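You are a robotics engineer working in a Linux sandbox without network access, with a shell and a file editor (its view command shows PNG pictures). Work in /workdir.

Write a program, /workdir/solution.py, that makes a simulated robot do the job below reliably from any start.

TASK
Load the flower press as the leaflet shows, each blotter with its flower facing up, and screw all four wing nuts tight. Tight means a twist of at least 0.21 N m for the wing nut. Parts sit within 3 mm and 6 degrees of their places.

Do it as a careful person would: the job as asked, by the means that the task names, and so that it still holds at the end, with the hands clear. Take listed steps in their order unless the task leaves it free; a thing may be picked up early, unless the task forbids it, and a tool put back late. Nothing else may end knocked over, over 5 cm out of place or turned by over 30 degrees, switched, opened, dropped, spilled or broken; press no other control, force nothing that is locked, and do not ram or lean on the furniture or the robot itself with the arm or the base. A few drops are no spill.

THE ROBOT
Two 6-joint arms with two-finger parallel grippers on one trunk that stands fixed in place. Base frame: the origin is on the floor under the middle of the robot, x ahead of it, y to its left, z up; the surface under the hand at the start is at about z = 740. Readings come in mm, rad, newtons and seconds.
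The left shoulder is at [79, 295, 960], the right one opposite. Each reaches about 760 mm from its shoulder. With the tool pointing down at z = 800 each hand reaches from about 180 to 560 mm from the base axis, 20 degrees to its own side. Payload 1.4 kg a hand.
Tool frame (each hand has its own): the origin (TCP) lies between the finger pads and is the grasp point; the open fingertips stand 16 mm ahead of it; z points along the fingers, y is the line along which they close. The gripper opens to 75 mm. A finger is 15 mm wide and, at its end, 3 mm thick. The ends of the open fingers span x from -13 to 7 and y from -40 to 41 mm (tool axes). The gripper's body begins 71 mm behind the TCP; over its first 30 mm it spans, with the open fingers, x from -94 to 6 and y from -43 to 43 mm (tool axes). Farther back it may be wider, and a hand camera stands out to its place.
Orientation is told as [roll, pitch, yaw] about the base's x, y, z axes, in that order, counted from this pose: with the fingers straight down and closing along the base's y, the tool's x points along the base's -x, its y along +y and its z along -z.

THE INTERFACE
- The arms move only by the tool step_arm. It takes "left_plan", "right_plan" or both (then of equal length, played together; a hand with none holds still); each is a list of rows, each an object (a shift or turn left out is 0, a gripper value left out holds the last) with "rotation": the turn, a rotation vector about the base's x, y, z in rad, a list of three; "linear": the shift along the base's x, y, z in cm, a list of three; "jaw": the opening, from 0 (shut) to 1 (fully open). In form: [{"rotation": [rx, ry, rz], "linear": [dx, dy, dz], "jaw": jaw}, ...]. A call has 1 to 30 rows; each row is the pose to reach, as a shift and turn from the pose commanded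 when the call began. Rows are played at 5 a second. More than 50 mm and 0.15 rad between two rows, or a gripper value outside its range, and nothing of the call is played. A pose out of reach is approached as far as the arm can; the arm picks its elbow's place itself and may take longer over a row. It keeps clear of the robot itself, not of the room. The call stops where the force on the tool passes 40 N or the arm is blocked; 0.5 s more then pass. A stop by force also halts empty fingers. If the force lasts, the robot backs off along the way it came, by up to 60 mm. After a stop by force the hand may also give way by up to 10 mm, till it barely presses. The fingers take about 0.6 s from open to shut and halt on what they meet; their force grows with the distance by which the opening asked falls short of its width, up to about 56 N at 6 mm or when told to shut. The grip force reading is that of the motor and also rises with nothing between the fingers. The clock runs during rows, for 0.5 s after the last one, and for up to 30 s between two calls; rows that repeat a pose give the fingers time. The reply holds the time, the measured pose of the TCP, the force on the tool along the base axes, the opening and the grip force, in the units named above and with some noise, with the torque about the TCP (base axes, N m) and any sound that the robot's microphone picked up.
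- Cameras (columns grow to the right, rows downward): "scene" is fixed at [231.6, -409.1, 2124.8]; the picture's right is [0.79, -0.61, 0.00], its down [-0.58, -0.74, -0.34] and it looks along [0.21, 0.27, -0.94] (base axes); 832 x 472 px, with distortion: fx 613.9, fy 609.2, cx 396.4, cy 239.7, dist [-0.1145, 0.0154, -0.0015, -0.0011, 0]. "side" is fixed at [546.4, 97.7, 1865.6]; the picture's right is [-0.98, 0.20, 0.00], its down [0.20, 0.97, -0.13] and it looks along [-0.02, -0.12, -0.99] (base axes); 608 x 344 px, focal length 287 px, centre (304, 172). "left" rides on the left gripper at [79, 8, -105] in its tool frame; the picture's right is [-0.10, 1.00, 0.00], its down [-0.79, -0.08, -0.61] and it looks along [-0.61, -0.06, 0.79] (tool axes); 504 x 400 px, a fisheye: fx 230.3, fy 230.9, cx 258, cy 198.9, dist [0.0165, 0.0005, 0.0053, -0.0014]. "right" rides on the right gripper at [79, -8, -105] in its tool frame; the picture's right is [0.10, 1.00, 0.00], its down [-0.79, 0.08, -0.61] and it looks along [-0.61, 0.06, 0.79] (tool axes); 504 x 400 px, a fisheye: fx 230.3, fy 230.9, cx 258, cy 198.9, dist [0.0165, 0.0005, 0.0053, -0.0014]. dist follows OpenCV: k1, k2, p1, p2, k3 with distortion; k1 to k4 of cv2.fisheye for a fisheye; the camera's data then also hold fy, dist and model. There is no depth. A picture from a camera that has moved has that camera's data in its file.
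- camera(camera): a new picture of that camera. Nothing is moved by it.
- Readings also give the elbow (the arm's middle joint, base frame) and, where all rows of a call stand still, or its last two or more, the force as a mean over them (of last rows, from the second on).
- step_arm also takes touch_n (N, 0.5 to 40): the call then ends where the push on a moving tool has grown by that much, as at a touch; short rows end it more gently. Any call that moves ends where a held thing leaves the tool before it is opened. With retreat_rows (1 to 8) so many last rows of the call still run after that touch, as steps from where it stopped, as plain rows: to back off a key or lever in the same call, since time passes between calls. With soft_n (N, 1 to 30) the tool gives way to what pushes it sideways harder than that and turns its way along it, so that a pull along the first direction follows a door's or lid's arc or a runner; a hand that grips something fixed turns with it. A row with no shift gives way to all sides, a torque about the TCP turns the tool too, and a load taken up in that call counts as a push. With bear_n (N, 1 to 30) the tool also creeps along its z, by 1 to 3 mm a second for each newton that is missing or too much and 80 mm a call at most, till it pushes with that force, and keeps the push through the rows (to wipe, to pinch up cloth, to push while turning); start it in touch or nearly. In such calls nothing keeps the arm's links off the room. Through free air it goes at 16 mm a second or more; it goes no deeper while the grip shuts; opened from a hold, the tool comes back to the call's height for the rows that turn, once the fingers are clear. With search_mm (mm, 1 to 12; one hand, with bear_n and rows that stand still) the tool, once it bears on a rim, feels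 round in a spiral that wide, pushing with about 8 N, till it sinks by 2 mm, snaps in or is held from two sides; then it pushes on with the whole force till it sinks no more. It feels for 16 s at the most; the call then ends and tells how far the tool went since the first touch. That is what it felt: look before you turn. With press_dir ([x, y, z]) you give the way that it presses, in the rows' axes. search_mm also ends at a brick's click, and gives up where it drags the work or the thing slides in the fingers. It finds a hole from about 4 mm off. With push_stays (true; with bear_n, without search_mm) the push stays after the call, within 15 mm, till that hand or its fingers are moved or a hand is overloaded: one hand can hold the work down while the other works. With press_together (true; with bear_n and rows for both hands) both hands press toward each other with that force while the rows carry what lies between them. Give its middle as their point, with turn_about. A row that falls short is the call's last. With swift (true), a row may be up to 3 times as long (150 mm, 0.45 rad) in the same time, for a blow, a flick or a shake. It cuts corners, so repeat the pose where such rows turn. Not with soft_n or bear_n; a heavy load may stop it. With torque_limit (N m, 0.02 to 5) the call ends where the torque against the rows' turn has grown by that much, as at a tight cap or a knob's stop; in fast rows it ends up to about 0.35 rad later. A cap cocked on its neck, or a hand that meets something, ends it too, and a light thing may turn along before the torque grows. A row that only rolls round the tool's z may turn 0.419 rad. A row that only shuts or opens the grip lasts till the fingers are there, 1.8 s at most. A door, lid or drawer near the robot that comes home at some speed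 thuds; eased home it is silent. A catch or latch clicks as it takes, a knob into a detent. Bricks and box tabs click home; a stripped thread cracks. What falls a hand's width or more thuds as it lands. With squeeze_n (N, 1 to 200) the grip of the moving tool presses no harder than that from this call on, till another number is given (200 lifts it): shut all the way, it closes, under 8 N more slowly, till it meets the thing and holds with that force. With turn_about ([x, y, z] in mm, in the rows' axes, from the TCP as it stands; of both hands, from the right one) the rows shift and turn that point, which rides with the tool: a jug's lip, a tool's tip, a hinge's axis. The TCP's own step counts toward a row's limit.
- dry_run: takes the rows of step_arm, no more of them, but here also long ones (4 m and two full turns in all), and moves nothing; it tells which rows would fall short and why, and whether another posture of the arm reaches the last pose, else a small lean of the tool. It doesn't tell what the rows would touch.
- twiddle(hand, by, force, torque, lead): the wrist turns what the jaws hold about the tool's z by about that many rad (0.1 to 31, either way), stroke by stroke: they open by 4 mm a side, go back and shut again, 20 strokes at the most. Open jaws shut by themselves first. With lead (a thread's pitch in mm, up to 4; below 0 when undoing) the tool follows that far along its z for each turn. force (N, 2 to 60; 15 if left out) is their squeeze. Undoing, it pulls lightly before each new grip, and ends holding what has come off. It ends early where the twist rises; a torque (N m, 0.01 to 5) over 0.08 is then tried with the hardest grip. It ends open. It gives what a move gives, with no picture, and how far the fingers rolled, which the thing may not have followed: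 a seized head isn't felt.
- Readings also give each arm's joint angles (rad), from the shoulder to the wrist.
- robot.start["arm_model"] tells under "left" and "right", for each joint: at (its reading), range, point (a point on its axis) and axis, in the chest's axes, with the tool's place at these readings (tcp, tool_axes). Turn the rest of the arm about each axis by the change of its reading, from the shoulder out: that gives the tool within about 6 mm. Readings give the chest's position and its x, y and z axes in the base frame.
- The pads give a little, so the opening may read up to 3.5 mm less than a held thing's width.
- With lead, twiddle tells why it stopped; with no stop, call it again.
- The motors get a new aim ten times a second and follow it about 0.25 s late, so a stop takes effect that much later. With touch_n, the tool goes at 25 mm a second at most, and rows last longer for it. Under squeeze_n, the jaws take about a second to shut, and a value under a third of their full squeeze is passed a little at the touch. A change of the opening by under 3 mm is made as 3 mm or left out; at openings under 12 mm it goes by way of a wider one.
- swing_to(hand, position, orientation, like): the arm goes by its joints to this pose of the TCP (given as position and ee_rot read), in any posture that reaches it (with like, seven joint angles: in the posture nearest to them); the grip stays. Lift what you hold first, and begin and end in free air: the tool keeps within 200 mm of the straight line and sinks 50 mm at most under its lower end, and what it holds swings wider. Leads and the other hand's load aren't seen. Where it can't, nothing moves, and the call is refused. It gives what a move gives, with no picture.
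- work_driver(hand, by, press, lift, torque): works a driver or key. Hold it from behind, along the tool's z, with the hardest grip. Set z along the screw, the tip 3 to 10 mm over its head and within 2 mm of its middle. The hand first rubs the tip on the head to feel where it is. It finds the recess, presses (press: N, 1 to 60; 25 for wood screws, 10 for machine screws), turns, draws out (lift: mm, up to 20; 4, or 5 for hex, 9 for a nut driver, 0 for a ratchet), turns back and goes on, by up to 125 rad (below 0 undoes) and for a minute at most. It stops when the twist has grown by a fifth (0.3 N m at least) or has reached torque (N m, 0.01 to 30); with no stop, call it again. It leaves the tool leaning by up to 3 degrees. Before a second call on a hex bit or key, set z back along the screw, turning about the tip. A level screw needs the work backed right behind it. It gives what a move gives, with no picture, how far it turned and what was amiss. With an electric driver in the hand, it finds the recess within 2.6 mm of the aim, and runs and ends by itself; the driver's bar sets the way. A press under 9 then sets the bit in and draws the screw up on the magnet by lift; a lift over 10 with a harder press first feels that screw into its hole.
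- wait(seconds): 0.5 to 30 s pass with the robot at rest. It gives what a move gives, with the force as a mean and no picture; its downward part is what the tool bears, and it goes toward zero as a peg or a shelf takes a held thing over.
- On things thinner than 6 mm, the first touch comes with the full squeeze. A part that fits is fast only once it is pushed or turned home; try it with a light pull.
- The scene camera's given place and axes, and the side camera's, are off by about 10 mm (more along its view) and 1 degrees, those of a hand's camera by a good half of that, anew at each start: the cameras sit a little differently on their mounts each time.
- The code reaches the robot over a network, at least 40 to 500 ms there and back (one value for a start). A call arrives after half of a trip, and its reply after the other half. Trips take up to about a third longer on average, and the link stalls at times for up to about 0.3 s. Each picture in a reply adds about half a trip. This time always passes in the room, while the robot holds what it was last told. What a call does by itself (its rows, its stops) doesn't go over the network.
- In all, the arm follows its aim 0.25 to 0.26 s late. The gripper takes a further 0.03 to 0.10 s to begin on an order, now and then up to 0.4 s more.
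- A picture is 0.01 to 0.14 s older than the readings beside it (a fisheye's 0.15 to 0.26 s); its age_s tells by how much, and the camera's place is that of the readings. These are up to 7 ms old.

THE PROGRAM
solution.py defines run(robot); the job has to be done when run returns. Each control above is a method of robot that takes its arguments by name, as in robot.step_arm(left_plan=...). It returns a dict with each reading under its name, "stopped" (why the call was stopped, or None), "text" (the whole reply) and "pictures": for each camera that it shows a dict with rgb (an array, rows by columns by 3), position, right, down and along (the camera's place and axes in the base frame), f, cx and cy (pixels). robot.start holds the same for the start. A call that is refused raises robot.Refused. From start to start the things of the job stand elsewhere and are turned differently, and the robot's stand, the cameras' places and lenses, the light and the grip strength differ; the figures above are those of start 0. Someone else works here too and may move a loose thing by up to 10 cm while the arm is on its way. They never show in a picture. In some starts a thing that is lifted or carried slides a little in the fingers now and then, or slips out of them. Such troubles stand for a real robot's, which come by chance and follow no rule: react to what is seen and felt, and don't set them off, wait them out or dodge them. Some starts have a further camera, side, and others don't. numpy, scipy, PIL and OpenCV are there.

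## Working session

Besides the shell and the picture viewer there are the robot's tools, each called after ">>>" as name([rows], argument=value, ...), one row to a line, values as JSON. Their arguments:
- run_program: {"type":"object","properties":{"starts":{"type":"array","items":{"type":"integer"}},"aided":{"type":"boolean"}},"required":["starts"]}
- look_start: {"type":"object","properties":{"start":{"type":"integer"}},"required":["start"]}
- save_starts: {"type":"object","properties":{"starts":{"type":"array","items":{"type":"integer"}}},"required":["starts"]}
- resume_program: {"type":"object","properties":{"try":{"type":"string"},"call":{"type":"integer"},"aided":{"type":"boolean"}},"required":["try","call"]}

Start 0 reads:
clock: 0.0
left_position: [331.6, 212.3, 997.5]
left_ee_rot: [-0.004, 0.005, 0.0]
left_force: [0.7, -0.3, 0.3]
left_torque: [0.0, 0.02, 0.01]
left_width: 75.0
left_grasp_force: 0.0
left_joint angles: [0.269, 0.218, 0.0, 1.515, 1.412, 1.566, 0.269]
left_elbow: [133.9, 279.9, 1218.0]
right_position: [272.4, -449.0, 961.3]
right_ee_rot: [-0.01, 0.002, -0.001]
right_force: [0.3, 0.2, -0.7]
right_torque: [-0.01, 0.01, 0.02]
right_width: 75.0
right_grasp_force: 0.1
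right_joint angles: [-0.52, 0.093, 0.0, 1.801, 1.243, 1.581, -0.518]
right_elbow: [99.0, -321.9, 1222.9]
chest position: [0.1, -0.1, 960.1]
chest axes: [[1.0, 0.0, 0.0], [0.0, 1.0, 0.0], [0.0, 0.0, 1.0]]
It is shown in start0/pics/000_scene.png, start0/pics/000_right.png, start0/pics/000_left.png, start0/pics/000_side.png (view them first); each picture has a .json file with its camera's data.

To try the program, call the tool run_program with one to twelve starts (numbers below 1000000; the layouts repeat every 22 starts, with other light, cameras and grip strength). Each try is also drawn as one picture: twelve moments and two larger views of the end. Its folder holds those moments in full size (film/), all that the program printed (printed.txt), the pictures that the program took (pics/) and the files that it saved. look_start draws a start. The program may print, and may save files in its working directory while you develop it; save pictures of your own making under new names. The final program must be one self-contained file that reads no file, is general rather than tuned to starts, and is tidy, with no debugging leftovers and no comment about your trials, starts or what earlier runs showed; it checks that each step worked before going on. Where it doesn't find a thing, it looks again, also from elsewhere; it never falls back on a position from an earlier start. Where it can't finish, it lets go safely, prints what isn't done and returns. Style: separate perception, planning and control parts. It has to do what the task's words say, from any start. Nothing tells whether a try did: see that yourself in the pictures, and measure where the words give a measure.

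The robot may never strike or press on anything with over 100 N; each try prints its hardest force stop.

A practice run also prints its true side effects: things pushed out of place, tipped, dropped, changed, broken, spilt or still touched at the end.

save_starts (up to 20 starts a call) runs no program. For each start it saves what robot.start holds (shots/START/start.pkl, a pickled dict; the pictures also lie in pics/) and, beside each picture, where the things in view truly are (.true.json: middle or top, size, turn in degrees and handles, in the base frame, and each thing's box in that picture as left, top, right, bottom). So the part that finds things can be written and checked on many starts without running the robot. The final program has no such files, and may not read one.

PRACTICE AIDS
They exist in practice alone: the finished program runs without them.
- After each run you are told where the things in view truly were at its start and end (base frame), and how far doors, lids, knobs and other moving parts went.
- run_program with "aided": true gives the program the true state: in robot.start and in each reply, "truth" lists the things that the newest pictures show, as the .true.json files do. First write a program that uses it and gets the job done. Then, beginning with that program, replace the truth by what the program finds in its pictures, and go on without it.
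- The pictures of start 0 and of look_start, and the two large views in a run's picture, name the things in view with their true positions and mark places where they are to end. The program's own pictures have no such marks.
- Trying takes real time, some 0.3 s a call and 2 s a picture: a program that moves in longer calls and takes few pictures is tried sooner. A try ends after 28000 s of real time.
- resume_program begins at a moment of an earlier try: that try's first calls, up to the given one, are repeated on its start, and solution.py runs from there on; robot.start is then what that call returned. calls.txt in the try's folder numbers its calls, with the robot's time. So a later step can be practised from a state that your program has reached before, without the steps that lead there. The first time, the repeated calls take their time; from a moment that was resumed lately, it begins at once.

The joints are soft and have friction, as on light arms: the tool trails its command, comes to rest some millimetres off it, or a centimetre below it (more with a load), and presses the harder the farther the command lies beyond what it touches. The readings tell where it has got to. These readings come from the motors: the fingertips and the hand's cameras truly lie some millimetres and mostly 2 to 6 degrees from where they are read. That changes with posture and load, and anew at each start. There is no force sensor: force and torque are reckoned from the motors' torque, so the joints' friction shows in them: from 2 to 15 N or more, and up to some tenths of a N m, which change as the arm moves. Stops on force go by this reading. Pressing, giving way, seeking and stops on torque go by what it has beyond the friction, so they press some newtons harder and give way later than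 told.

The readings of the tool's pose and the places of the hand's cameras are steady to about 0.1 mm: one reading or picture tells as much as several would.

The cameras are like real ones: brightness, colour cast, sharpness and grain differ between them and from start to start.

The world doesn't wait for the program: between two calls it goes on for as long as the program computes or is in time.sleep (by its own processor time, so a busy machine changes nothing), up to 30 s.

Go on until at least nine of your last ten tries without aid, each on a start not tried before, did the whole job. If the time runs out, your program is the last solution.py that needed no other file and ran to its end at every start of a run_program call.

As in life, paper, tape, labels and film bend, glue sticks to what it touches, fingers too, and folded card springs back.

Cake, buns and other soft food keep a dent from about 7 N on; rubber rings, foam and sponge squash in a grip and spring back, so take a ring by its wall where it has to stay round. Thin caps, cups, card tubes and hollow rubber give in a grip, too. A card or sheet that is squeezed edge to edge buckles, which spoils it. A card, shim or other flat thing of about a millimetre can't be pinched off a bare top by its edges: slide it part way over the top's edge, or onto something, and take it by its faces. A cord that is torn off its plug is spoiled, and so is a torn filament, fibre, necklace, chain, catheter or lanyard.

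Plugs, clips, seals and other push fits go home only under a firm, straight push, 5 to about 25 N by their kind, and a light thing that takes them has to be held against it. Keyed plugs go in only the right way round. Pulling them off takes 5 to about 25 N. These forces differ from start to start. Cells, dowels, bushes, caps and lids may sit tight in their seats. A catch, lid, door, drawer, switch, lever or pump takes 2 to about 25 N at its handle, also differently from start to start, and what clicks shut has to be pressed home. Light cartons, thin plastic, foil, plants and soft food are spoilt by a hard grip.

```bash
cd /workdir; ls -laR . | head -50; cat start0/pics/*.json; nproc; free -g; python3 -c "import cv2, numpy, scipy; print(cv2.__version__, numpy.__version__, scipy.__version__)"
```

```text
.:
total 16
drwxr-xr-x  4 agent agent 4096 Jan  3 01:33 .
drwxr-xr-x 22 root  root  4096 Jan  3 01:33 ..
drwxr-xr-x  2 agent agent 4096 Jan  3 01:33 pics
drwxr-xr-x  3 agent agent 4096 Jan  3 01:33 start0

./pics:
total 8
drwxr-xr-x 2 agent agent 4096 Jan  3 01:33 .
drwxr-xr-x 4 agent agent 4096 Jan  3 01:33 ..

./start0:
total 12
drwxr-xr-x 3 agent agent 4096 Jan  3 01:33 .
drwxr-xr-x 4 agent agent 4096 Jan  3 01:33 ..
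drwxr-xr-x 2 agent agent 4096 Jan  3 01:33 pics

./start0/pics:
total 1504
drwxr-xr-x 2 agent agent   4096 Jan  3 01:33 .
drwxr-xr-x 3 agent agent   4096 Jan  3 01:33 ..
-rw-r--r-- 1 agent agent    272 Jan  1  1970 000_left.json
-rw-r--r-- 1 agent agent 291546 Jan  1  1970 000_left.png
-rw-r--r-- 1 agent agent    274 Jan  1  1970 000_right.json
-rw-r--r-- 1 agent agent 250905 Jan  1  1970 000_right.png
-rw-r--r-- 1 agent agent    276 Jan  1  1970 000_scene.json
-rw-r--r-- 1 agent agent 627224 Jan  1  1970 000_scene.png
-rw-r--r-- 1 agent agent    194 Jan  1  1970 000_side.json
-rw-r--r-- 1 agent agent 333684 Jan  1  1970 000_side.png
{"position": [251.6, 220.0, 1102.7], "right": [0.0973, 0.9953, -0.0055], "down": [0.7915, -0.074, 0.6066], "along": [0.6033, -0.0634, -0.795], "f": 230.3, "cx": 258.0, "cy": 198.9, "fy": 230.9, "dist": [0.0165, 0.0005, 0.0053, -0.0014], "model": "fisheye", "age_s": 0.228}{"position": [193.1, -456.2, 1067.5], "right": [-0.0956, 0.9954, -0.0107], "down": [0.7903, 0.0825, 0.6072], "along": [0.6053, 0.0496, -0.7944], "f": 230.3, "cx": 258.0, "cy": 198.9, "fy": 230.9, "dist": [0.0165, 0.0005, 0.0053, -0.0014], "model": "fisheye", "age_s": 0.215}{"position": [231.6, -409.1, 2124.8], "right": [0.7892, -0.6142, 0.0], "down": [-0.5779, -0.7426, -0.3384], "along": [0.2078, 0.2671, -0.941], "f": 613.9, "cx": 396.4, "cy": 239.7, "fy": 609.2, "dist": [-0.1145, 0.0154, -0.0015, -0.0011, 0], "model": "radial", "age_s": 0.037}{"position": [546.4, 97.7, 1865.6], "right": [-0.9804, 0.1972, 0.0], "down": [0.1957, 0.9725, -0.1262], "along": [-0.0249, -0.1237, -0.992], "f": 287.3, "cx": 304.0, "cy": 172.0, "age_s": 0.052}2
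               total        used        free      shared  buff/cache   available
Mem:               3           0           3           0           0           3
Swap:              0           0           0
4.12.0 2.3.5 1.16.1
```

View /workdir/start0/pics/000_scene.png

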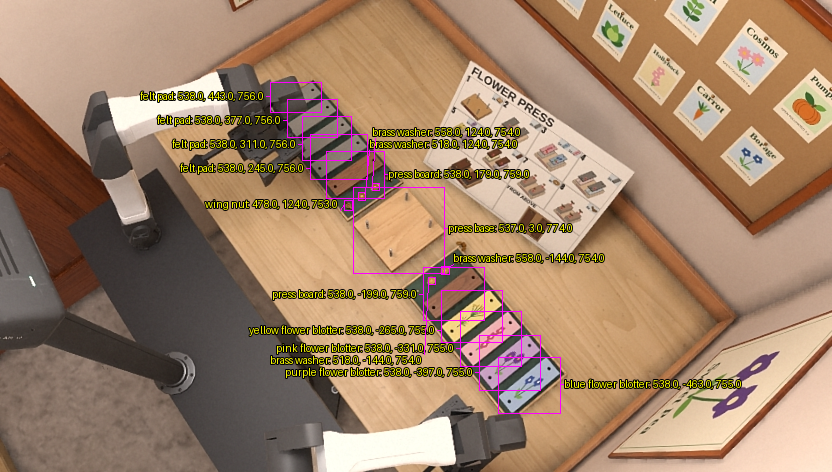

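View /workdir/start0/pics/000_right.png

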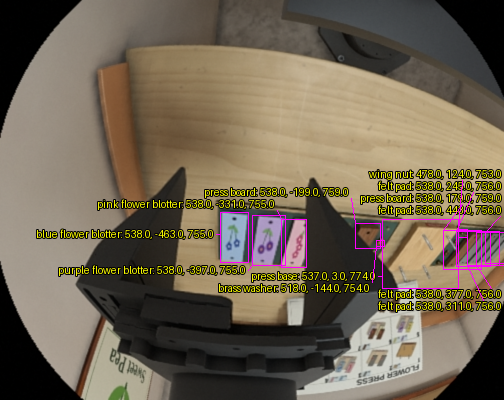

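View /workdir/start0/pics/000_left.png

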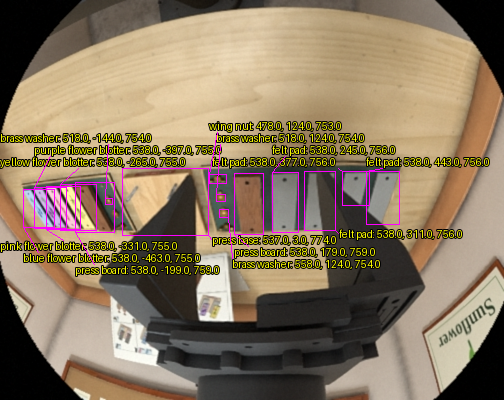

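View /workdir/start0/pics/000_side.png

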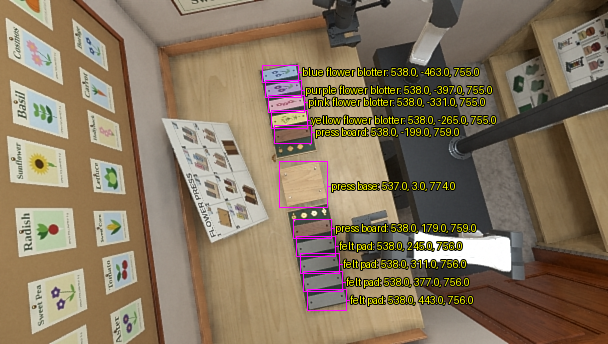

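>>> save_starts(starts=[0,1,2,3,4,5,6,7,8,9,10,11,12,13,14,15,16,17,18,19])

```text
shots/0: start.pkl, pics/000_scene.true.json, pics/000_right.true.json, pics/000_left.true.json, pics/000_side.true.json
shots/1: start.pkl, pics/000_scene.true.json, pics/000_right.true.json, pics/000_left.true.json, pics/000_side.true.json
shots/2: start.pkl, pics/000_scene.true.json, pics/000_right.true.json, pics/000_left.true.json, pics/000_side.true.json
shots/3: start.pkl, pics/000_scene.true.json, pics/000_right.true.json, pics/000_left.true.json, pics/000_side.true.json
shots/4: start.pkl, pics/000_scene.true.json, pics/000_right.true.json, pics/000_left.true.json, pics/000_side.true.json
shots/5: start.pkl, pics/000_scene.true.json, pics/000_right.true.json, pics/000_left.true.json, pics/000_side.true.json
shots/6: start.pkl, pics/000_scene.true.json, pics/000_right.true.json, pics/000_left.true.json, pics/000_side.true.json
shots/7: start.pkl, pics/000_scene.true.json, pics/000_right.true.json, pics/000_left.true.json, pics/000_side.true.json
shots/8: start.pkl, pics/000_scene.true.json, pics/000_right.true.json, pics/000_left.true.json, pics/000_side.true.json
shots/9: start.pkl, pics/000_scene.true.json, pics/000_right.true.json, pics/000_left.true.json, pics/000_side.true.json
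shots/10: start.pkl, pics/000_scene.true.json, pics/000_right.true.json, pics/000_left.true.json, pics/000_side.true.json
shots/11: start.pkl, pics/000_scene.true.json, pics/000_right.true.json, pics/000_left.true.json, pics/000_side.true.json
shots/12: start.pkl, pics/000_scene.true.json, pics/000_right.true.json, pics/000_left.true.json, pics/000_side.true.json
shots/13: start.pkl, pics/000_scene.true.json, pics/000_right.true.json, pics/000_left.true.json, pics/000_side.true.json
shots/14: start.pkl, pics/000_scene.true.json, pics/000_right.true.json, pics/000_left.true.json, pics/000_side.true.json
shots/15: start.pkl, pics/000_scene.true.json, pics/000_right.true.json, pics/000_left.true.json, pics/000_side.true.json
shots/16: start.pkl, pics/000_scene.true.json, pics/000_right.true.json, pics/000_left.true.json, pics/000_side.true.json
shots/17: start.pkl, pics/000_scene.true.json, pics/000_right.true.json, pics/000_left.true.json, pics/000_side.true.json
shots/18: start.pkl, pics/000_scene.true.json, pics/000_right.true.json, pics/000_left.true.json, pics/000_side.true.json
shots/19: start.pkl, pics/000_scene.true.json, pics/000_right.true.json, pics/000_left.true.json, pics/000_side.true.json
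```

>>> save_starts(starts=[20,21,22,23,24,25,26,27,28,29,30,31,32,33,34,35,36,37,38,39])

```text
shots/20: start.pkl, pics/000_scene.true.json, pics/000_right.true.json, pics/000_left.true.json, pics/000_side.true.json
shots/21: start.pkl, pics/000_scene.true.json, pics/000_right.true.json, pics/000_left.true.json, pics/000_side.true.json
shots/22: start.pkl, pics/000_scene.true.json, pics/000_right.true.json, pics/000_left.true.json, pics/000_side.true.json
shots/23: start.pkl, pics/000_scene.true.json, pics/000_right.true.json, pics/000_left.true.json, pics/000_side.true.json
shots/24: start.pkl, pics/000_scene.true.json, pics/000_right.true.json, pics/000_left.true.json, pics/000_side.true.json
shots/25: start.pkl, pics/000_scene.true.json, pics/000_right.true.json, pics/000_left.true.json, pics/000_side.true.json
shots/26: start.pkl, pics/000_scene.true.json, pics/000_right.true.json, pics/000_left.true.json, pics/000_side.true.json
shots/27: start.pkl, pics/000_scene.true.json, pics/000_right.true.json, pics/000_left.true.json, pics/000_side.true.json
shots/28: start.pkl, pics/000_scene.true.json, pics/000_right.true.json, pics/000_left.true.json, pics/000_side.true.json
shots/29: start.pkl, pics/000_scene.true.json, pics/000_right.true.json, pics/000_left.true.json, pics/000_side.true.json
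shots/30: start.pkl, pics/000_scene.true.json, pics/000_right.true.json, pics/000_left.true.json, pics/000_side.true.json
shots/31: start.pkl, pics/000_scene.true.json, pics/000_right.true.json, pics/000_left.true.json, pics/000_side.true.json
shots/32: start.pkl, pics/000_scene.true.json, pics/000_right.true.json, pics/000_left.true.json, pics/000_side.true.json
shots/33: start.pkl, pics/000_scene.true.json, pics/000_right.true.json, pics/000_left.true.json, pics/000_side.true.json
shots/34: start.pkl, pics/000_scene.true.json, pics/000_right.true.json, pics/000_left.true.json, pics/000_side.true.json
shots/35: start.pkl, pics/000_scene.true.json, pics/000_right.true.json, pics/000_left.true.json, pics/000_side.true.json
shots/36: start.pkl, pics/000_scene.true.json, pics/000_right.true.json, pics/000_left.true.json, pics/000_side.true.json
shots/37: start.pkl, pics/000_scene.true.json, pics/000_right.true.json, pics/000_left.true.json, pics/000_side.true.json
shots/38: start.pkl, pics/000_scene.true.json, pics/000_right.true.json, pics/000_left.true.json, pics/000_side.true.json
shots/39: start.pkl, pics/000_scene.true.json, pics/000_right.true.json, pics/000_left.true.json, pics/000_side.true.json
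```

```bash
cd /workdir; ls -R shots/0; cat shots/0/pics/000_scene.true.json; echo; python3 -c "
import pickle
s=pickle.load(open('shots/0/start.pkl','rb'))
for k,v in s.items():
    if k=='pictures':
        for c,p in v.items():
            print(c,{a:(b if a!='rgb' else b.shape) for a,b in p.items()})
    else: print(k,repr(v))
"
```

```text
shots/0:
pics
start.pkl

shots/0/pics:
000_left.json
000_left.png
000_left.true.json
000_right.json
000_right.png
000_right.true.json
000_scene.json
000_scene.png
000_scene.true.json
000_side.json
000_side.png
000_side.true.json
{"time_s": 0.0, "things": [{"name": "press base", "centre": [537.0, 3.0, 774.0], "size": [150.0, 160.0, 68.0], "yaw": -89.0, "tilt": 0, "foot_top_z": [740.0, 808.0], "box": [353, 187, 444, 273]}, {"name": "felt pad", "centre": [538.0, 443.0, 756.0], "size": [46.0, 140.0, 6.0], "yaw": -90.0, "tilt": 0, "foot_top_z": [753.0, 759.0], "box": [270, 82, 321, 112]}, {"name": "pink flower blotter", "centre": [538.0, -331.0, 755.0], "size": [46.0, 140.0, 4.0], "yaw": -90.0, "tilt": 0, "foot_top_z": [753.0, 757.0], "box": [460, 311, 521, 366]}, {"name": "felt pad", "centre": [538.0, 377.0, 756.0], "size": [46.0, 140.0, 6.0], "yaw": -90.0, "tilt": 0, "foot_top_z": [753.0, 759.0], "box": [287, 99, 337, 137]}, {"name": "yellow flower blotter", "centre": [538.0, -265.0, 755.0], "size": [46.0, 140.0, 4.0], "yaw": -90.0, "tilt": 0, "foot_top_z": [753.0, 757.0], "box": [441, 290, 502, 342]}, {"name": "press board", "centre": [538.0, 179.0, 759.0], "size": [46.0, 140.0, 12.0], "yaw": -90.0, "tilt": 0, "foot_top_z": [753.0, 765.0], "box": [326, 151, 384, 198]}, {"name": "felt pad", "centre": [538.0, 311.0, 756.0], "size": [46.0, 140.0, 6.0], "yaw": -90.0, "tilt": 0, "foot_top_z": [753.0, 759.0], "box": [302, 116, 351, 160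]}, {"name": "blue flower blotter", "centre": [538.0, -463.0, 755.0], "size": [46.0, 140.0, 4.0], "yaw": -90.0, "tilt": 0, "foot_top_z": [753.0, 757.0], "box": [498, 357, 560, 413]}, {"name": "felt pad", "centre": [538.0, 245.0, 756.0], "size": [46.0, 140.0, 6.0], "yaw": -90.0, "tilt": 0, "foot_top_z": [753.0, 759.0], "box": [310, 134, 367, 179]}, {"name": "purple flower blotter", "centre": [538.0, -397.0, 755.0], "size": [46.0, 140.0, 4.0], "yaw": -90.0, "tilt": 0, "foot_top_z": [753.0, 757.0], "box": [479, 335, 540, 390]}, {"name": "press board", "centre": [538.0, -199.0, 759.0], "size": [46.0, 140.0, 12.0], "yaw": -90.0, "tilt": 0, "foot_top_z": [753.0, 765.0], "box": [423, 267, 484, 320]}, {"name": "brass washer", "centre": [518.0, 124.0, 754.0], "size": [18.0, 18.0, 2.0], "yaw": -90.0, "tilt": 0, "foot_top_z": [753.0, 755.0], "box": [358, 192, 365, 200]}, {"name": "brass washer", "centre": [558.0, 124.0, 754.0], "size": [18.0, 18.0, 2.0], "yaw": -90.0, "tilt": 0, "foot_top_z": [753.0, 755.0], "box": [372, 183, 379, 190]}, {"name": "brass washer", "centre": [518.0, -144.0, 754.0], "size": [18.0, 18.0, 2.0], "yaw": -90.0, "tilt": 0, "foot_top_z": [753.0, 755.0], "box": [428, 277, 435, 284]}, {"name": "brass washer", "centre": [558.0, -144.0, 754.0], "size": [18.0, 18.0, 2.0], "yaw": -90.0, "tilt": 0, "foot_top_z": [753.0, 755.0], "box": [441, 266, 449, 274]}, {"name": "wing nut", "centre": [478.0, 124.0, 753.0], "size": [32.0, 13.0, 16.0], "yaw": -90.0, "tilt": 0, "foot_top_z": [745.0, 761.0], "box": [344, 200, 352, 210]}]}
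stopped None
text 'clock: 0.0\nleft_position: [331.6, 212.3, 997.5]\nleft_ee_rot: [-0.004, 0.005, 0.0]\nleft_force: [0.7, -0.3, 0.3]\nleft_torque: [0.0, 0.02, 0.01]\nleft_width: 75.0\nleft_grasp_force: 0.0\nleft_joint angles: [0.269, 0.218, 0.0, 1.515, 1.412, 1.566, 0.269]\nleft_elbow: [133.9, 279.9, 1218.0]\nright_position: [272.4, -449.0, 961.3]\nright_ee_rot: [-0.01, 0.002, -0.001]\nright_force: [0.3, 0.2, -0.7]\nright_torque: [-0.01, 0.01, 0.02]\nright_width: 75.0\nright_grasp_force: 0.1\nright_joint angles: [-0.52, 0.093, 0.0, 1.801, 1.243, 1.581, -0.518]\nright_elbow: [99.0, -321.9, 1222.9]\nchest position: [0.1, -0.1, 960.1]\nchest axes: [[1.0, 0.0, 0.0], [0.0, 1.0, 0.0], [0.0, 0.0, 1.0]]'
clock 0.0
left_position [331.6, 212.3, 997.5]
left_ee_rot [-0.004, 0.005, 0.0]
left_force [0.7, -0.3, 0.3]
left_torque [0.0, 0.02, 0.01]
left_width 75.0
left_grasp_force 0.0
left_joint angles [0.269, 0.218, 0.0, 1.515, 1.412, 1.566, 0.269]
left_elbow [133.9, 279.9, 1218.0]
right_position [272.4, -449.0, 961.3]
right_ee_rot [-0.01, 0.002, -0.001]
right_force [0.3, 0.2, -0.7]
right_torque [-0.01, 0.01, 0.02]
right_width 75.0
right_grasp_force 0.1
right_joint angles [-0.52, 0.093, 0.0, 1.801, 1.243, 1.581, -0.518]
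right_elbow [99.0, -321.9, 1222.9]
chest position [0.1, -0.1, 960.1]
chest axes [[1.0, 0.0, 0.0], [0.0, 1.0, 0.0], [0.0, 0.0, 1.0]]
scene {'position': array([ 231.6, -409.1, 2124.8]), 'right': array([ 0.7892, -0.6142,  0.    ]), 'down': array([-0.5779, -0.7426, -0.3384]), 'along': array([ 0.2078,  0.2671, -0.941 ]), 'f': 613.9, 'cx': 396.4, 'cy': 239.7, 'fy': 609.2, 'dist': array([-0.1145,  0.0154, -0.0015, -0.0011,  0.    ]), 'model': 'radial', 'age_s': 0.037, 'rgb': (472, 832, 3)}
right {'position': array([ 193.1, -456.2, 1067.5]), 'right': array([-0.0956,  0.9954, -0.0107]), 'down': array([0.7903, 0.0825, 0.6072]), 'along': array([ 0.6053,  0.0496, -0.7944]), 'f': 230.3, 'cx': 258.0, 'cy': 198.9, 'fy': 230.9, 'dist': array([ 0.0165,  0.0005,  0.0053, -0.0014]), 'model': 'fisheye', 'age_s': 0.215, 'rgb': (400, 504, 3)}
left {'position': array([ 251.6,  220. , 1102.7]), 'right': array([ 0.0973,  0.9953, -0.0055]), 'down': array([ 0.7915, -0.074 ,  0.6066]), 'along': array([ 0.6033, -0.0634, -0.795 ]), 'f': 230.3, 'cx': 258.0, 'cy': 198.9, 'fy': 230.9, 'dist': array([ 0.0165,  0.0005,  0.0053, -0.0014]), 'model': 'fisheye', 'age_s': 0.228, 'rgb': (400, 504, 3)}
side {'position': array([ 546.4,   97.7, 1865.6]), 'right': array([-0.9804,  0.1972,  0.    ]), 'down': array([ 0.1957,  0.9725, -0.1262]), 'along': array([-0.0249, -0.1237, -0.992 ]), 'f': 287.3, 'cx': 304.0, 'cy': 172.0, 'age_s': 0.052, 'rgb': (344, 608, 3)}
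arm_model {'left': {'at': [0.26826, 0.21799, 0.0, 1.51495, 1.41232, 1.56539, 0.26861], 'range': [[-2.58309, 3.01942], [-1.53589, 2.05949], [0.0, 0.0], [0.03491, 3.05433], [-1.53589, 1.53589], [0.03491, 3.10669], [-2.05949, 2.05949]], 'point': [[60.0, 300.0, -40.9], [79.3, 294.7, 0.0], [79.3, 294.7, 0.0], [134.3, 279.5, 257.8], [376.8, 212.9, 277.4], [414.6, 202.5, 203.3], [376.4, 212.8, 168.1]], 'axis': [[0.0, 0.0, -1.0], [0.2651, 0.9642, 0.0], [0.0, 0.0, 0.0], [0.2651, 0.9642, 0.0], [0.2651, 0.9642, 0.0], [0.9642, -0.2651, -0.0036], [0.0049, 0.0042, 1.0]], 'slides': [False, False, False, False, False, False, False], 'tcp': [331.7, 212.3, 37.4], 'tool_axes': [[-1.0, -0.0003, 0.0049], [-0.0003, 1.0, -0.0042], [-0.0049, -0.0042, -1.0]]}, 'right': {'at': [-0.52011, 0.09338, 0.0, 1.80205, 1.24337, 1.58109, -0.51819], 'range': [[-2.58309, 3.01942], [-1.53589, 2.05949], [0.0, 0.0], [0.03491, 3.05433], [-1.53589, 1.53589], [0.03491, 3.10669], [-2.05949, 2.05949]], 'point': [[60.0, -300.0, -40.9], [77.4, -309.9, 0.0], [77.4, -309.9, 0.0], [98.7, -322.1, 262.9], [316.8, -447.1, 241.6], [351.3, -466.8, 167.7], [316.9, -447.5, 132.3]], 'axis': [[0.0, 0.0, 1.0], [0.4969, 0.8678, 0.0], [0.0, 0.0, 0.0], [0.4969, 0.8678, 0.0], [0.4969, 0.8678, 0.0], [-0.8678, 0.4969, -0.0029], [-0.0026, -0.0104, -0.9999]], 'slides': [False, False, False, False, False, False, False], 'tcp': [272.6, -448.8, 1.4], 'tool_axes': [[-1.0, 0.002, 0.0026], [0.002, 0.9999, -0.0105], [-0.0026, -0.0104, -0.9999]]}}
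```

```bash
cd /workdir; mkdir -p v; python3 -c "
import cv2,pickle,numpy as np
s=pickle.load(open('shots/0/start.pkl','rb'))
im=s['scene']['rgb'][...,::-1]
cv2.imwrite('v/a.png',cv2.resize(im[40:280,400:660],None,fx=5,fy=5,interpolation=cv2.INTER_CUBIC))
cv2.imwrite('v/b.png',cv2.resize(im[60:430,240:600],None,fx=3.3,fy=3.3,interpolation=cv2.INTER_CUBIC))
"
python3 - <<'E'
import json,pickle
for i in range(40):
    s=pickle.load(open(f'/workdir/shots/{i}/start.pkl','rb'))
    th={}
    for c in ['scene','side','left','right']:
        try: t=json.load(open(f'/workdir/shots/{i}/pics/000_{c}.true.json'))['things']
        except: continue
        for x in t: th[(x['name'],tuple(x['centre']))]=x
    print(i,[k for k in s if k in('scene','side','left','right')], s['scene']['rgb'].shape, s['scene']['f'], s['left_position'],s['right_position'], s['chest position'])
    if i<23:
      for k in sorted(th,key=lambda k:-k[1][1]): print('    ',k[0],k[1],th[k]['size'],th[k]['yaw'],th[k]['tilt'],th[k]['foot_top_z']) if (i<3 or k[0]=='press base') else None
E
```

```text
Traceback (most recent call last):
  File "<string>", line 4, in <module>
    im=s['scene']['rgb'][...,::-1]
       ~^^^^^^^^^
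KeyError: 'scene'
Traceback (most recent call last):
  File "<stdin>", line 9, in <module>
KeyError: 'scene'
```

View /workdir/v/a.png

```text
The path /workdir/v/a.png does not exist. Please provide a valid path.
```

View /workdir/v/b.png

```text
The path /workdir/v/b.png does not exist. Please provide a valid path.
```

```bash
cd /workdir; mkdir -p v; python3 -c "
import cv2,pickle,numpy as np
s=pickle.load(open('shots/0/start.pkl','rb'))
im=s['pictures']['scene']['rgb'][...,::-1]
cv2.imwrite('v/a.png',cv2.resize(im[40:280,400:660],None,fx=5,fy=5,interpolation=cv2.INTER_CUBIC))
cv2.imwrite('v/b.png',cv2.resize(im[60:430,240:600],None,fx=3.3,fy=3.3,interpolation=cv2.INTER_CUBIC))
"
python3 - <<'E'
import json,pickle
for i in range(40):
    s=pickle.load(open(f'/workdir/shots/{i}/start.pkl','rb'))
    th={}
    for c in ['scene','side','left','right']:
        try: t=json.load(open(f'/workdir/shots/{i}/pics/000_{c}.true.json'))['things']
        except: continue
        for x in t: th[(x['name'],tuple(x['centre']))]=x
    P=s['pictures']
    print(i,list(P), P['scene']['rgb'].shape, P['scene']['f'], s['left_position'],s['right_position'], s['chest position'])
    if i<23:
      for k in sorted(th,key=lambda k:-k[1][1]): print('    ',k[0],k[1],th[k]['size'],th[k]['yaw'],th[k]['tilt'],th[k]['foot_top_z']) if (i<3 or k[0]=='press base') else None
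E
```

```text
0 ['scene', 'right', 'left', 'side'] (472, 832, 3) 613.9 [331.6, 212.3, 997.5] [272.4, -449.0, 961.3] [0.1, -0.1, 960.1]
     felt pad (538.0, 443.0, 756.0) [46.0, 140.0, 6.0] -90.0 0 [753.0, 759.0]
     felt pad (538.0, 377.0, 756.0) [46.0, 140.0, 6.0] -90.0 0 [753.0, 759.0]
     felt pad (538.0, 311.0, 756.0) [46.0, 140.0, 6.0] -90.0 0 [753.0, 759.0]
     felt pad (538.0, 245.0, 756.0) [46.0, 140.0, 6.0] -90.0 0 [753.0, 759.0]
     press board (538.0, 179.0, 759.0) [46.0, 140.0, 12.0] -90.0 0 [753.0, 765.0]
     brass washer (518.0, 124.0, 754.0) [18.0, 18.0, 2.0] -90.0 0 [753.0, 755.0]
     brass washer (558.0, 124.0, 754.0) [18.0, 18.0, 2.0] -90.0 0 [753.0, 755.0]
     wing nut (478.0, 124.0, 753.0) [32.0, 13.0, 16.0] -90.0 0 [745.0, 761.0]
     press base (537.0, 3.0, 774.0) [150.0, 160.0, 68.0] -89.0 0 [740.0, 808.0]
     brass washer (518.0, -144.0, 754.0) [18.0, 18.0, 2.0] -90.0 0 [753.0, 755.0]
     brass washer (558.0, -144.0, 754.0) [18.0, 18.0, 2.0] -90.0 0 [753.0, 755.0]
     press board (538.0, -199.0, 759.0) [46.0, 140.0, 12.0] -90.0 0 [753.0, 765.0]
     yellow flower blotter (538.0, -265.0, 755.0) [46.0, 140.0, 4.0] -90.0 0 [753.0, 757.0]
     pink flower blotter (538.0, -331.0, 755.0) [46.0, 140.0, 4.0] -90.0 0 [753.0, 757.0]
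     purple flower blotter (538.0, -397.0, 755.0) [46.0, 140.0, 4.0] -90.0 0 [753.0, 757.0]
     blue flower blotter (538.0, -463.0, 755.0) [46.0, 140.0, 4.0] -90.0 0 [753.0, 757.0]
1 ['scene', 'right', 'left', 'side'] (472, 832, 3) 528.6 [299.9, 147.5, 963.7] [255.7, -471.0, 1005.5] [0.0, 0.1, 960.0]
     felt pad (488.0, 393.0, 756.0) [46.0, 140.0, 6.0] -90.0 0 [753.0, 759.0]
     felt pad (488.0, 327.0, 756.0) [46.0, 140.0, 6.0] -90.0 0 [753.0, 759.0]
     felt pad (488.0, 261.0, 756.0) [46.0, 140.0, 6.0] -90.0 0 [753.0, 759.0]
     felt pad (488.0, 195.0, 756.0) [46.0, 140.0, 6.0] -90.0 0 [753.0, 759.0]
     press board (488.0, 129.0, 759.0) [46.0, 140.0, 12.0] -90.0 0 [753.0, 765.0]
     brass washer (468.0, 74.0, 754.0) [18.0, 18.0, 2.0] -90.0 0 [753.0, 755.0]
     brass washer (508.0, 74.0, 754.0) [18.0, 18.0, 2.0] -90.0 0 [753.0, 755.0]
     wing nut (428.0, 74.0, 753.0) [32.0, 13.0, 16.0] -90.0 0 [745.0, 761.0]
     press base (545.0, -73.0, 774.0) [150.0, 160.0, 68.0] -90.0 0 [740.0, 808.0]
     brass washer (472.0, -195.0, 754.0) [18.0, 18.0, 2.0] -90.0 0 [753.0, 755.0]
     brass washer (512.0, -195.0, 754.0) [18.0, 18.0, 2.0] -90.0 0 [753.0, 755.0]
     press board (492.0, -250.0, 759.0) [46.0, 140.0, 12.0] -90.0 0 [753.0, 765.0]
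     yellow flower blotter (492.0, -316.0, 755.0) [46.0, 140.0, 4.0] -90.0 0 [753.0, 757.0]
     pink flower blotter (493.0, -382.0, 755.0) [46.0, 140.0, 4.0] -90.0 0 [753.0, 757.0]
     purple flower blotter (493.0, -448.0, 755.0) [46.0, 140.0, 4.0] -90.0 0 [753.0, 757.0]
     blue flower blotter (494.0, -514.0, 755.0) [46.0, 140.0, 4.0] -90.0 0 [753.0, 757.0]
2 ['scene', 'right', 'left', 'side'] (472, 832, 3) 592.6 [306.8, 128.9, 963.1] [344.0, -192.7, 962.9] [0.0, 0.0, 959.9]
     felt pad (538.0, 393.0, 756.0) [46.0, 140.0, 6.0] -90.0 0 [753.0, 759.0]
     felt pad (538.0, 327.0, 756.0) [46.0, 140.0, 6.0] -90.0 0 [753.0, 759.0]
     felt pad (538.0, 261.0, 756.0) [46.0, 140.0, 6.0] -90.0 0 [753.0, 759.0]
     felt pad (538.0, 195.0, 756.0) [46.0, 140.0, 6.0] -90.0 0 [753.0, 759.0]
     press board (538.0, 129.0, 759.0) [46.0, 140.0, 12.0] -90.0 0 [753.0, 765.0]
     brass washer (518.0, 74.0, 754.0) [18.0, 18.0, 2.0] -90.0 0 [753.0, 755.0]
     brass washer (558.0, 74.0, 754.0) [18.0, 18.0, 2.0] -90.0 0 [753.0, 755.0]
     wing nut (478.0, 74.0, 753.0) [32.0, 13.0, 16.0] -90.0 0 [745.0, 761.0]
     press base (537.0, -55.0, 774.0) [150.0, 160.0, 68.0] -93.0 0 [740.0, 808.0]
     brass washer (542.0, -193.0, 754.0) [18.0, 18.0, 2.0] -84.0 0 [753.0, 755.0]
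     brass washer (502.0, -198.0, 754.0) [18.0, 18.0, 2.0] -84.0 0 [753.0, 755.0]
     press board (528.0, -250.0, 759.0) [46.0, 140.0, 12.0] -84.0 0 [753.0, 765.0]
     yellow flower blotter (536.0, -316.0, 755.0) [46.0, 140.0, 4.0] -84.0 0 [753.0, 757.0]
     pink flower blotter (543.0, -381.0, 755.0) [46.0, 140.0, 4.0] -84.0 0 [753.0, 757.0]
     purple flower blotter (551.0, -447.0, 755.0) [46.0, 140.0, 4.0] -84.0 0 [753.0, 757.0]
     blue flower blotter (558.0, -513.0, 755.0) [46.0, 140.0, 4.0] -84.0 0 [753.0, 757.0]
3 ['scene', 'right', 'left', 'side'] (472, 832, 3) 613.9 [340.7, 197.7, 962.5] [283.4, -426.9, 960.2] [0.1, -0.0, 960.0]
     press base (542.0, 46.0, 774.0) [150.0, 160.0, 68.0] -88.0 0 [740.0, 808.0]
4 ['scene', 'right', 'left', 'side'] (472, 832, 3) 613.9 [346.7, 188.9, 962.7] [274.8, -442.9, 982.5] [-0.1, -0.1, 960.0]
     press base (537.0, -7.0, 774.0) [150.0, 160.0, 68.0] -82.0 0 [740.0, 808.0]
5 ['scene', 'right', 'left', 'side'] (472, 832, 3) 480.0 [304.5, 250.7, 963.3] [291.6, -415.4, 999.9] [0.1, 0.1, 960.0]
     press base (551.0, 44.0, 774.0) [150.0, 160.0, 68.0] -91.0 0 [740.0, 808.0]
6 ['scene', 'right', 'left', 'side'] (472, 832, 3) 568.7 [251.2, 475.6, 962.4] [270.8, -448.8, 1005.4] [0.0, -0.1, 960.0]
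     press base (551.0, -10.0, 774.0) [150.0, 160.0, 68.0] -95.0 0 [740.0, 808.0]
7 ['scene', 'right', 'left', 'side'] (472, 832, 3) 596.1 [265.1, 458.1, 961.7] [259.6, -471.9, 960.6] [0.1, -0.0, 960.0]
     press base (529.0, -58.0, 774.0) [150.0, 160.0, 68.0] -94.0 0 [740.0, 808.0]
8 ['scene', 'right', 'left', 'side'] (472, 832, 3) 595.8 [249.1, 476.2, 963.9] [271.6, -448.2, 960.9] [0.1, 0.1, 960.1]
     press base (528.0, 2.0, 774.0) [150.0, 160.0, 68.0] -90.0 0 [740.0, 808.0]
9 ['scene', 'right', 'left', 'side'] (472, 832, 3) 613.9 [300.7, 147.1, 963.4] [256.8, -468.8, 1004.9] [-0.0, -0.1, 960.1]
     press base (537.0, -66.0, 774.0) [150.0, 160.0, 68.0] -88.0 0 [740.0, 808.0]
10 ['scene', 'right', 'left', 'side'] (472, 832, 3) 613.9 [321.8, 224.3, 962.2] [292.8, -410.7, 989.4] [-0.0, -0.2, 960.0]
     press base (550.0, 90.0, 774.0) [150.0, 160.0, 68.0] -90.0 0 [740.0, 808.0]
11 ['scene', 'right', 'left', 'side'] (472, 832, 3) 532.7 [326.9, 367.6, 962.8] [308.4, -378.0, 960.1] [0.2, 0.0, 960.0]
     press base (476.0, 141.0, 774.0) [150.0, 160.0, 68.0] -91.0 0 [740.0, 808.0]
12 ['scene', 'right', 'left', 'side'] (472, 832, 3) 581.9 [275.3, 282.4, 963.4] [303.0, -390.5, 959.5] [0.1, 0.0, 960.1]
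     press base (555.0, 146.0, 774.0) [150.0, 160.0, 68.0] -91.0 0 [740.0, 808.0]
13 ['scene', 'right', 'left', 'side'] (472, 832, 3) 613.9 [347.7, 309.2, 962.6] [294.2, -412.8, 960.7] [-0.0, -0.1, 960.0]
     press base (556.0, 80.0, 774.0) [150.0, 160.0, 68.0] -90.0 0 [740.0, 808.0]
14 ['scene', 'right', 'left', 'side'] (472, 832, 3) 417.0 [297.9, 151.5, 1028.7] [258.3, -470.6, 994.9] [0.1, -0.0, 960.1]
     press base (517.0, -59.0, 774.0) [150.0, 160.0, 68.0] -98.0 0 [740.0, 808.0]
15 ['scene', 'right', 'left', 'side'] (472, 832, 3) 613.9 [246.7, 479.2, 1000.1] [273.8, -443.5, 960.6] [0.0, 0.1, 959.9]
     press base (510.0, -10.0, 774.0) [150.0, 160.0, 68.0] -89.0 0 [740.0, 808.0]
16 ['scene', 'right', 'left', 'side'] (472, 832, 3) 472.2 [251.6, 475.2, 963.2] [272.2, -451.8, 961.7] [-0.0, 0.2, 960.1]
     press base (532.0, -8.0, 774.0) [150.0, 160.0, 68.0] -90.0 0 [740.0, 808.0]
17 ['scene', 'right', 'left', 'side'] (472, 832, 3) 613.9 [309.4, 371.4, 998.6] [309.0, -375.4, 961.3] [-0.2, -0.1, 960.1]
     press base (449.0, 139.0, 774.0) [150.0, 160.0, 68.0] -93.0 0 [740.0, 808.0]
18 ['scene', 'right', 'left', 'side'] (472, 832, 3) 613.9 [336.1, 205.9, 984.8] [295.1, -411.7, 961.1] [0.0, 0.0, 960.0]
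     press base (539.0, 87.0, 774.0) [150.0, 160.0, 68.0] -89.0 0 [740.0, 808.0]
19 ['scene', 'right', 'left', 'side'] (472, 832, 3) 446.3 [324.2, 324.4, 1008.9] [302.3, -391.6, 959.6] [0.2, 0.1, 960.0]
     press base (550.0, 140.0, 774.0) [150.0, 160.0, 68.0] -90.0 0 [740.0, 808.0]
20 ['scene', 'right', 'left', 'side'] (472, 832, 3) 540.6 [284.6, 274.5, 1022.1] [305.9, -384.9, 960.5] [0.1, 0.1, 960.0]
     press base (497.0, 139.0, 774.0) [150.0, 160.0, 68.0] -88.0 0 [740.0, 808.0]
21 ['scene', 'right', 'left', 'side'] (472, 832, 3) 551.9 [296.6, 263.6, 963.6] [301.6, -390.2, 961.1] [0.0, 0.1, 959.9]
     press base (544.0, 142.0, 774.0) [150.0, 160.0, 68.0] -98.0 0 [740.0, 808.0]
22 ['scene', 'right', 'left', 'side'] (472, 832, 3) 457.8 [280.0, 181.0, 1025.0] [273.1, -449.1, 961.8] [-0.1, 0.1, 960.0]
     press base (537.0, 3.0, 774.0) [150.0, 160.0, 68.0] -89.0 0 [740.0, 808.0]
23 ['scene', 'right', 'left', 'side'] (472, 832, 3) 501.2 [310.4, 123.9, 963.4] [255.8, -470.7, 962.6] [-0.2, -0.0, 959.8]
24 ['scene', 'right', 'left', 'side'] (472, 832, 3) 613.9 [311.4, 117.5, 963.6] [257.7, -466.9, 962.5] [0.0, -0.0, 959.9]
25 ['scene', 'right', 'left', 'side'] (472, 832, 3) 613.9 [312.0, 240.1, 962.5] [286.0, -428.7, 1002.1] [0.2, -0.1, 960.1]
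26 ['scene', 'right', 'left', 'side'] (472, 832, 3) 581.8 [342.6, 198.4, 962.9] [275.2, -444.1, 1005.2] [0.0, -0.0, 960.0]
27 ['scene', 'right', 'left', 'side'] (472, 832, 3) 413.3 [222.9, 505.3, 1019.8] [291.8, -415.5, 960.2] [-0.1, -0.0, 959.9]
28 ['scene', 'right', 'left', 'side'] (472, 832, 3) 613.9 [372.9, 217.2, 962.7] [272.8, -451.6, 961.3] [0.0, -0.0, 959.8]
29 ['scene', 'right', 'left', 'side'] (472, 832, 3) 493.6 [304.1, 137.6, 1001.6] [257.8, -468.0, 960.5] [0.1, 0.0, 959.9]
30 ['scene', 'right', 'left', 'side'] (472, 832, 3) 412.8 [283.8, 179.4, 1029.2] [272.3, -447.4, 990.0] [0.1, -0.1, 960.0]
31 ['scene', 'right', 'left', 'side'] (472, 832, 3) 591.0 [266.5, 455.3, 1015.7] [257.2, -469.1, 991.4] [0.1, -0.1, 960.0]
32 ['scene', 'right', 'left', 'side'] (472, 832, 3) 613.9 [313.4, 237.9, 963.4] [293.0, -410.6, 961.2] [-0.1, 0.0, 960.1]
33 ['scene', 'right', 'left', 'side'] (472, 832, 3) 613.9 [272.8, 326.7, 992.2] [307.3, -377.6, 958.8] [-0.0, -0.1, 960.1]
34 ['scene', 'right', 'left', 'side'] (472, 832, 3) 613.9 [199.3, 519.5, 962.9] [302.0, -390.1, 959.1] [-0.2, -0.2, 960.0]
35 ['scene', 'right', 'left', 'side'] (472, 832, 3) 402.5 [317.8, 233.7, 1009.7] [294.2, -413.1, 961.7] [0.1, 0.0, 960.0]
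36 ['scene', 'right', 'left', 'side'] (472, 832, 3) 549.6 [302.3, 137.7, 1010.5] [258.0, -470.1, 962.5] [0.1, 0.2, 960.0]
37 ['scene', 'right', 'left', 'side'] (472, 832, 3) 483.5 [246.5, 479.1, 962.8] [276.6, -446.5, 992.3] [0.0, -0.1, 959.9]
38 ['scene', 'right', 'left', 'side'] (472, 832, 3) 613.9 [299.4, 146.2, 1006.4] [271.4, -451.0, 961.4] [-0.1, 0.1, 959.7]
39 ['scene', 'right', 'left', 'side'] (472, 832, 3) 432.3 [271.7, 327.7, 962.6] [308.0, -375.4, 962.3] [0.0, -0.0, 959.9]
```

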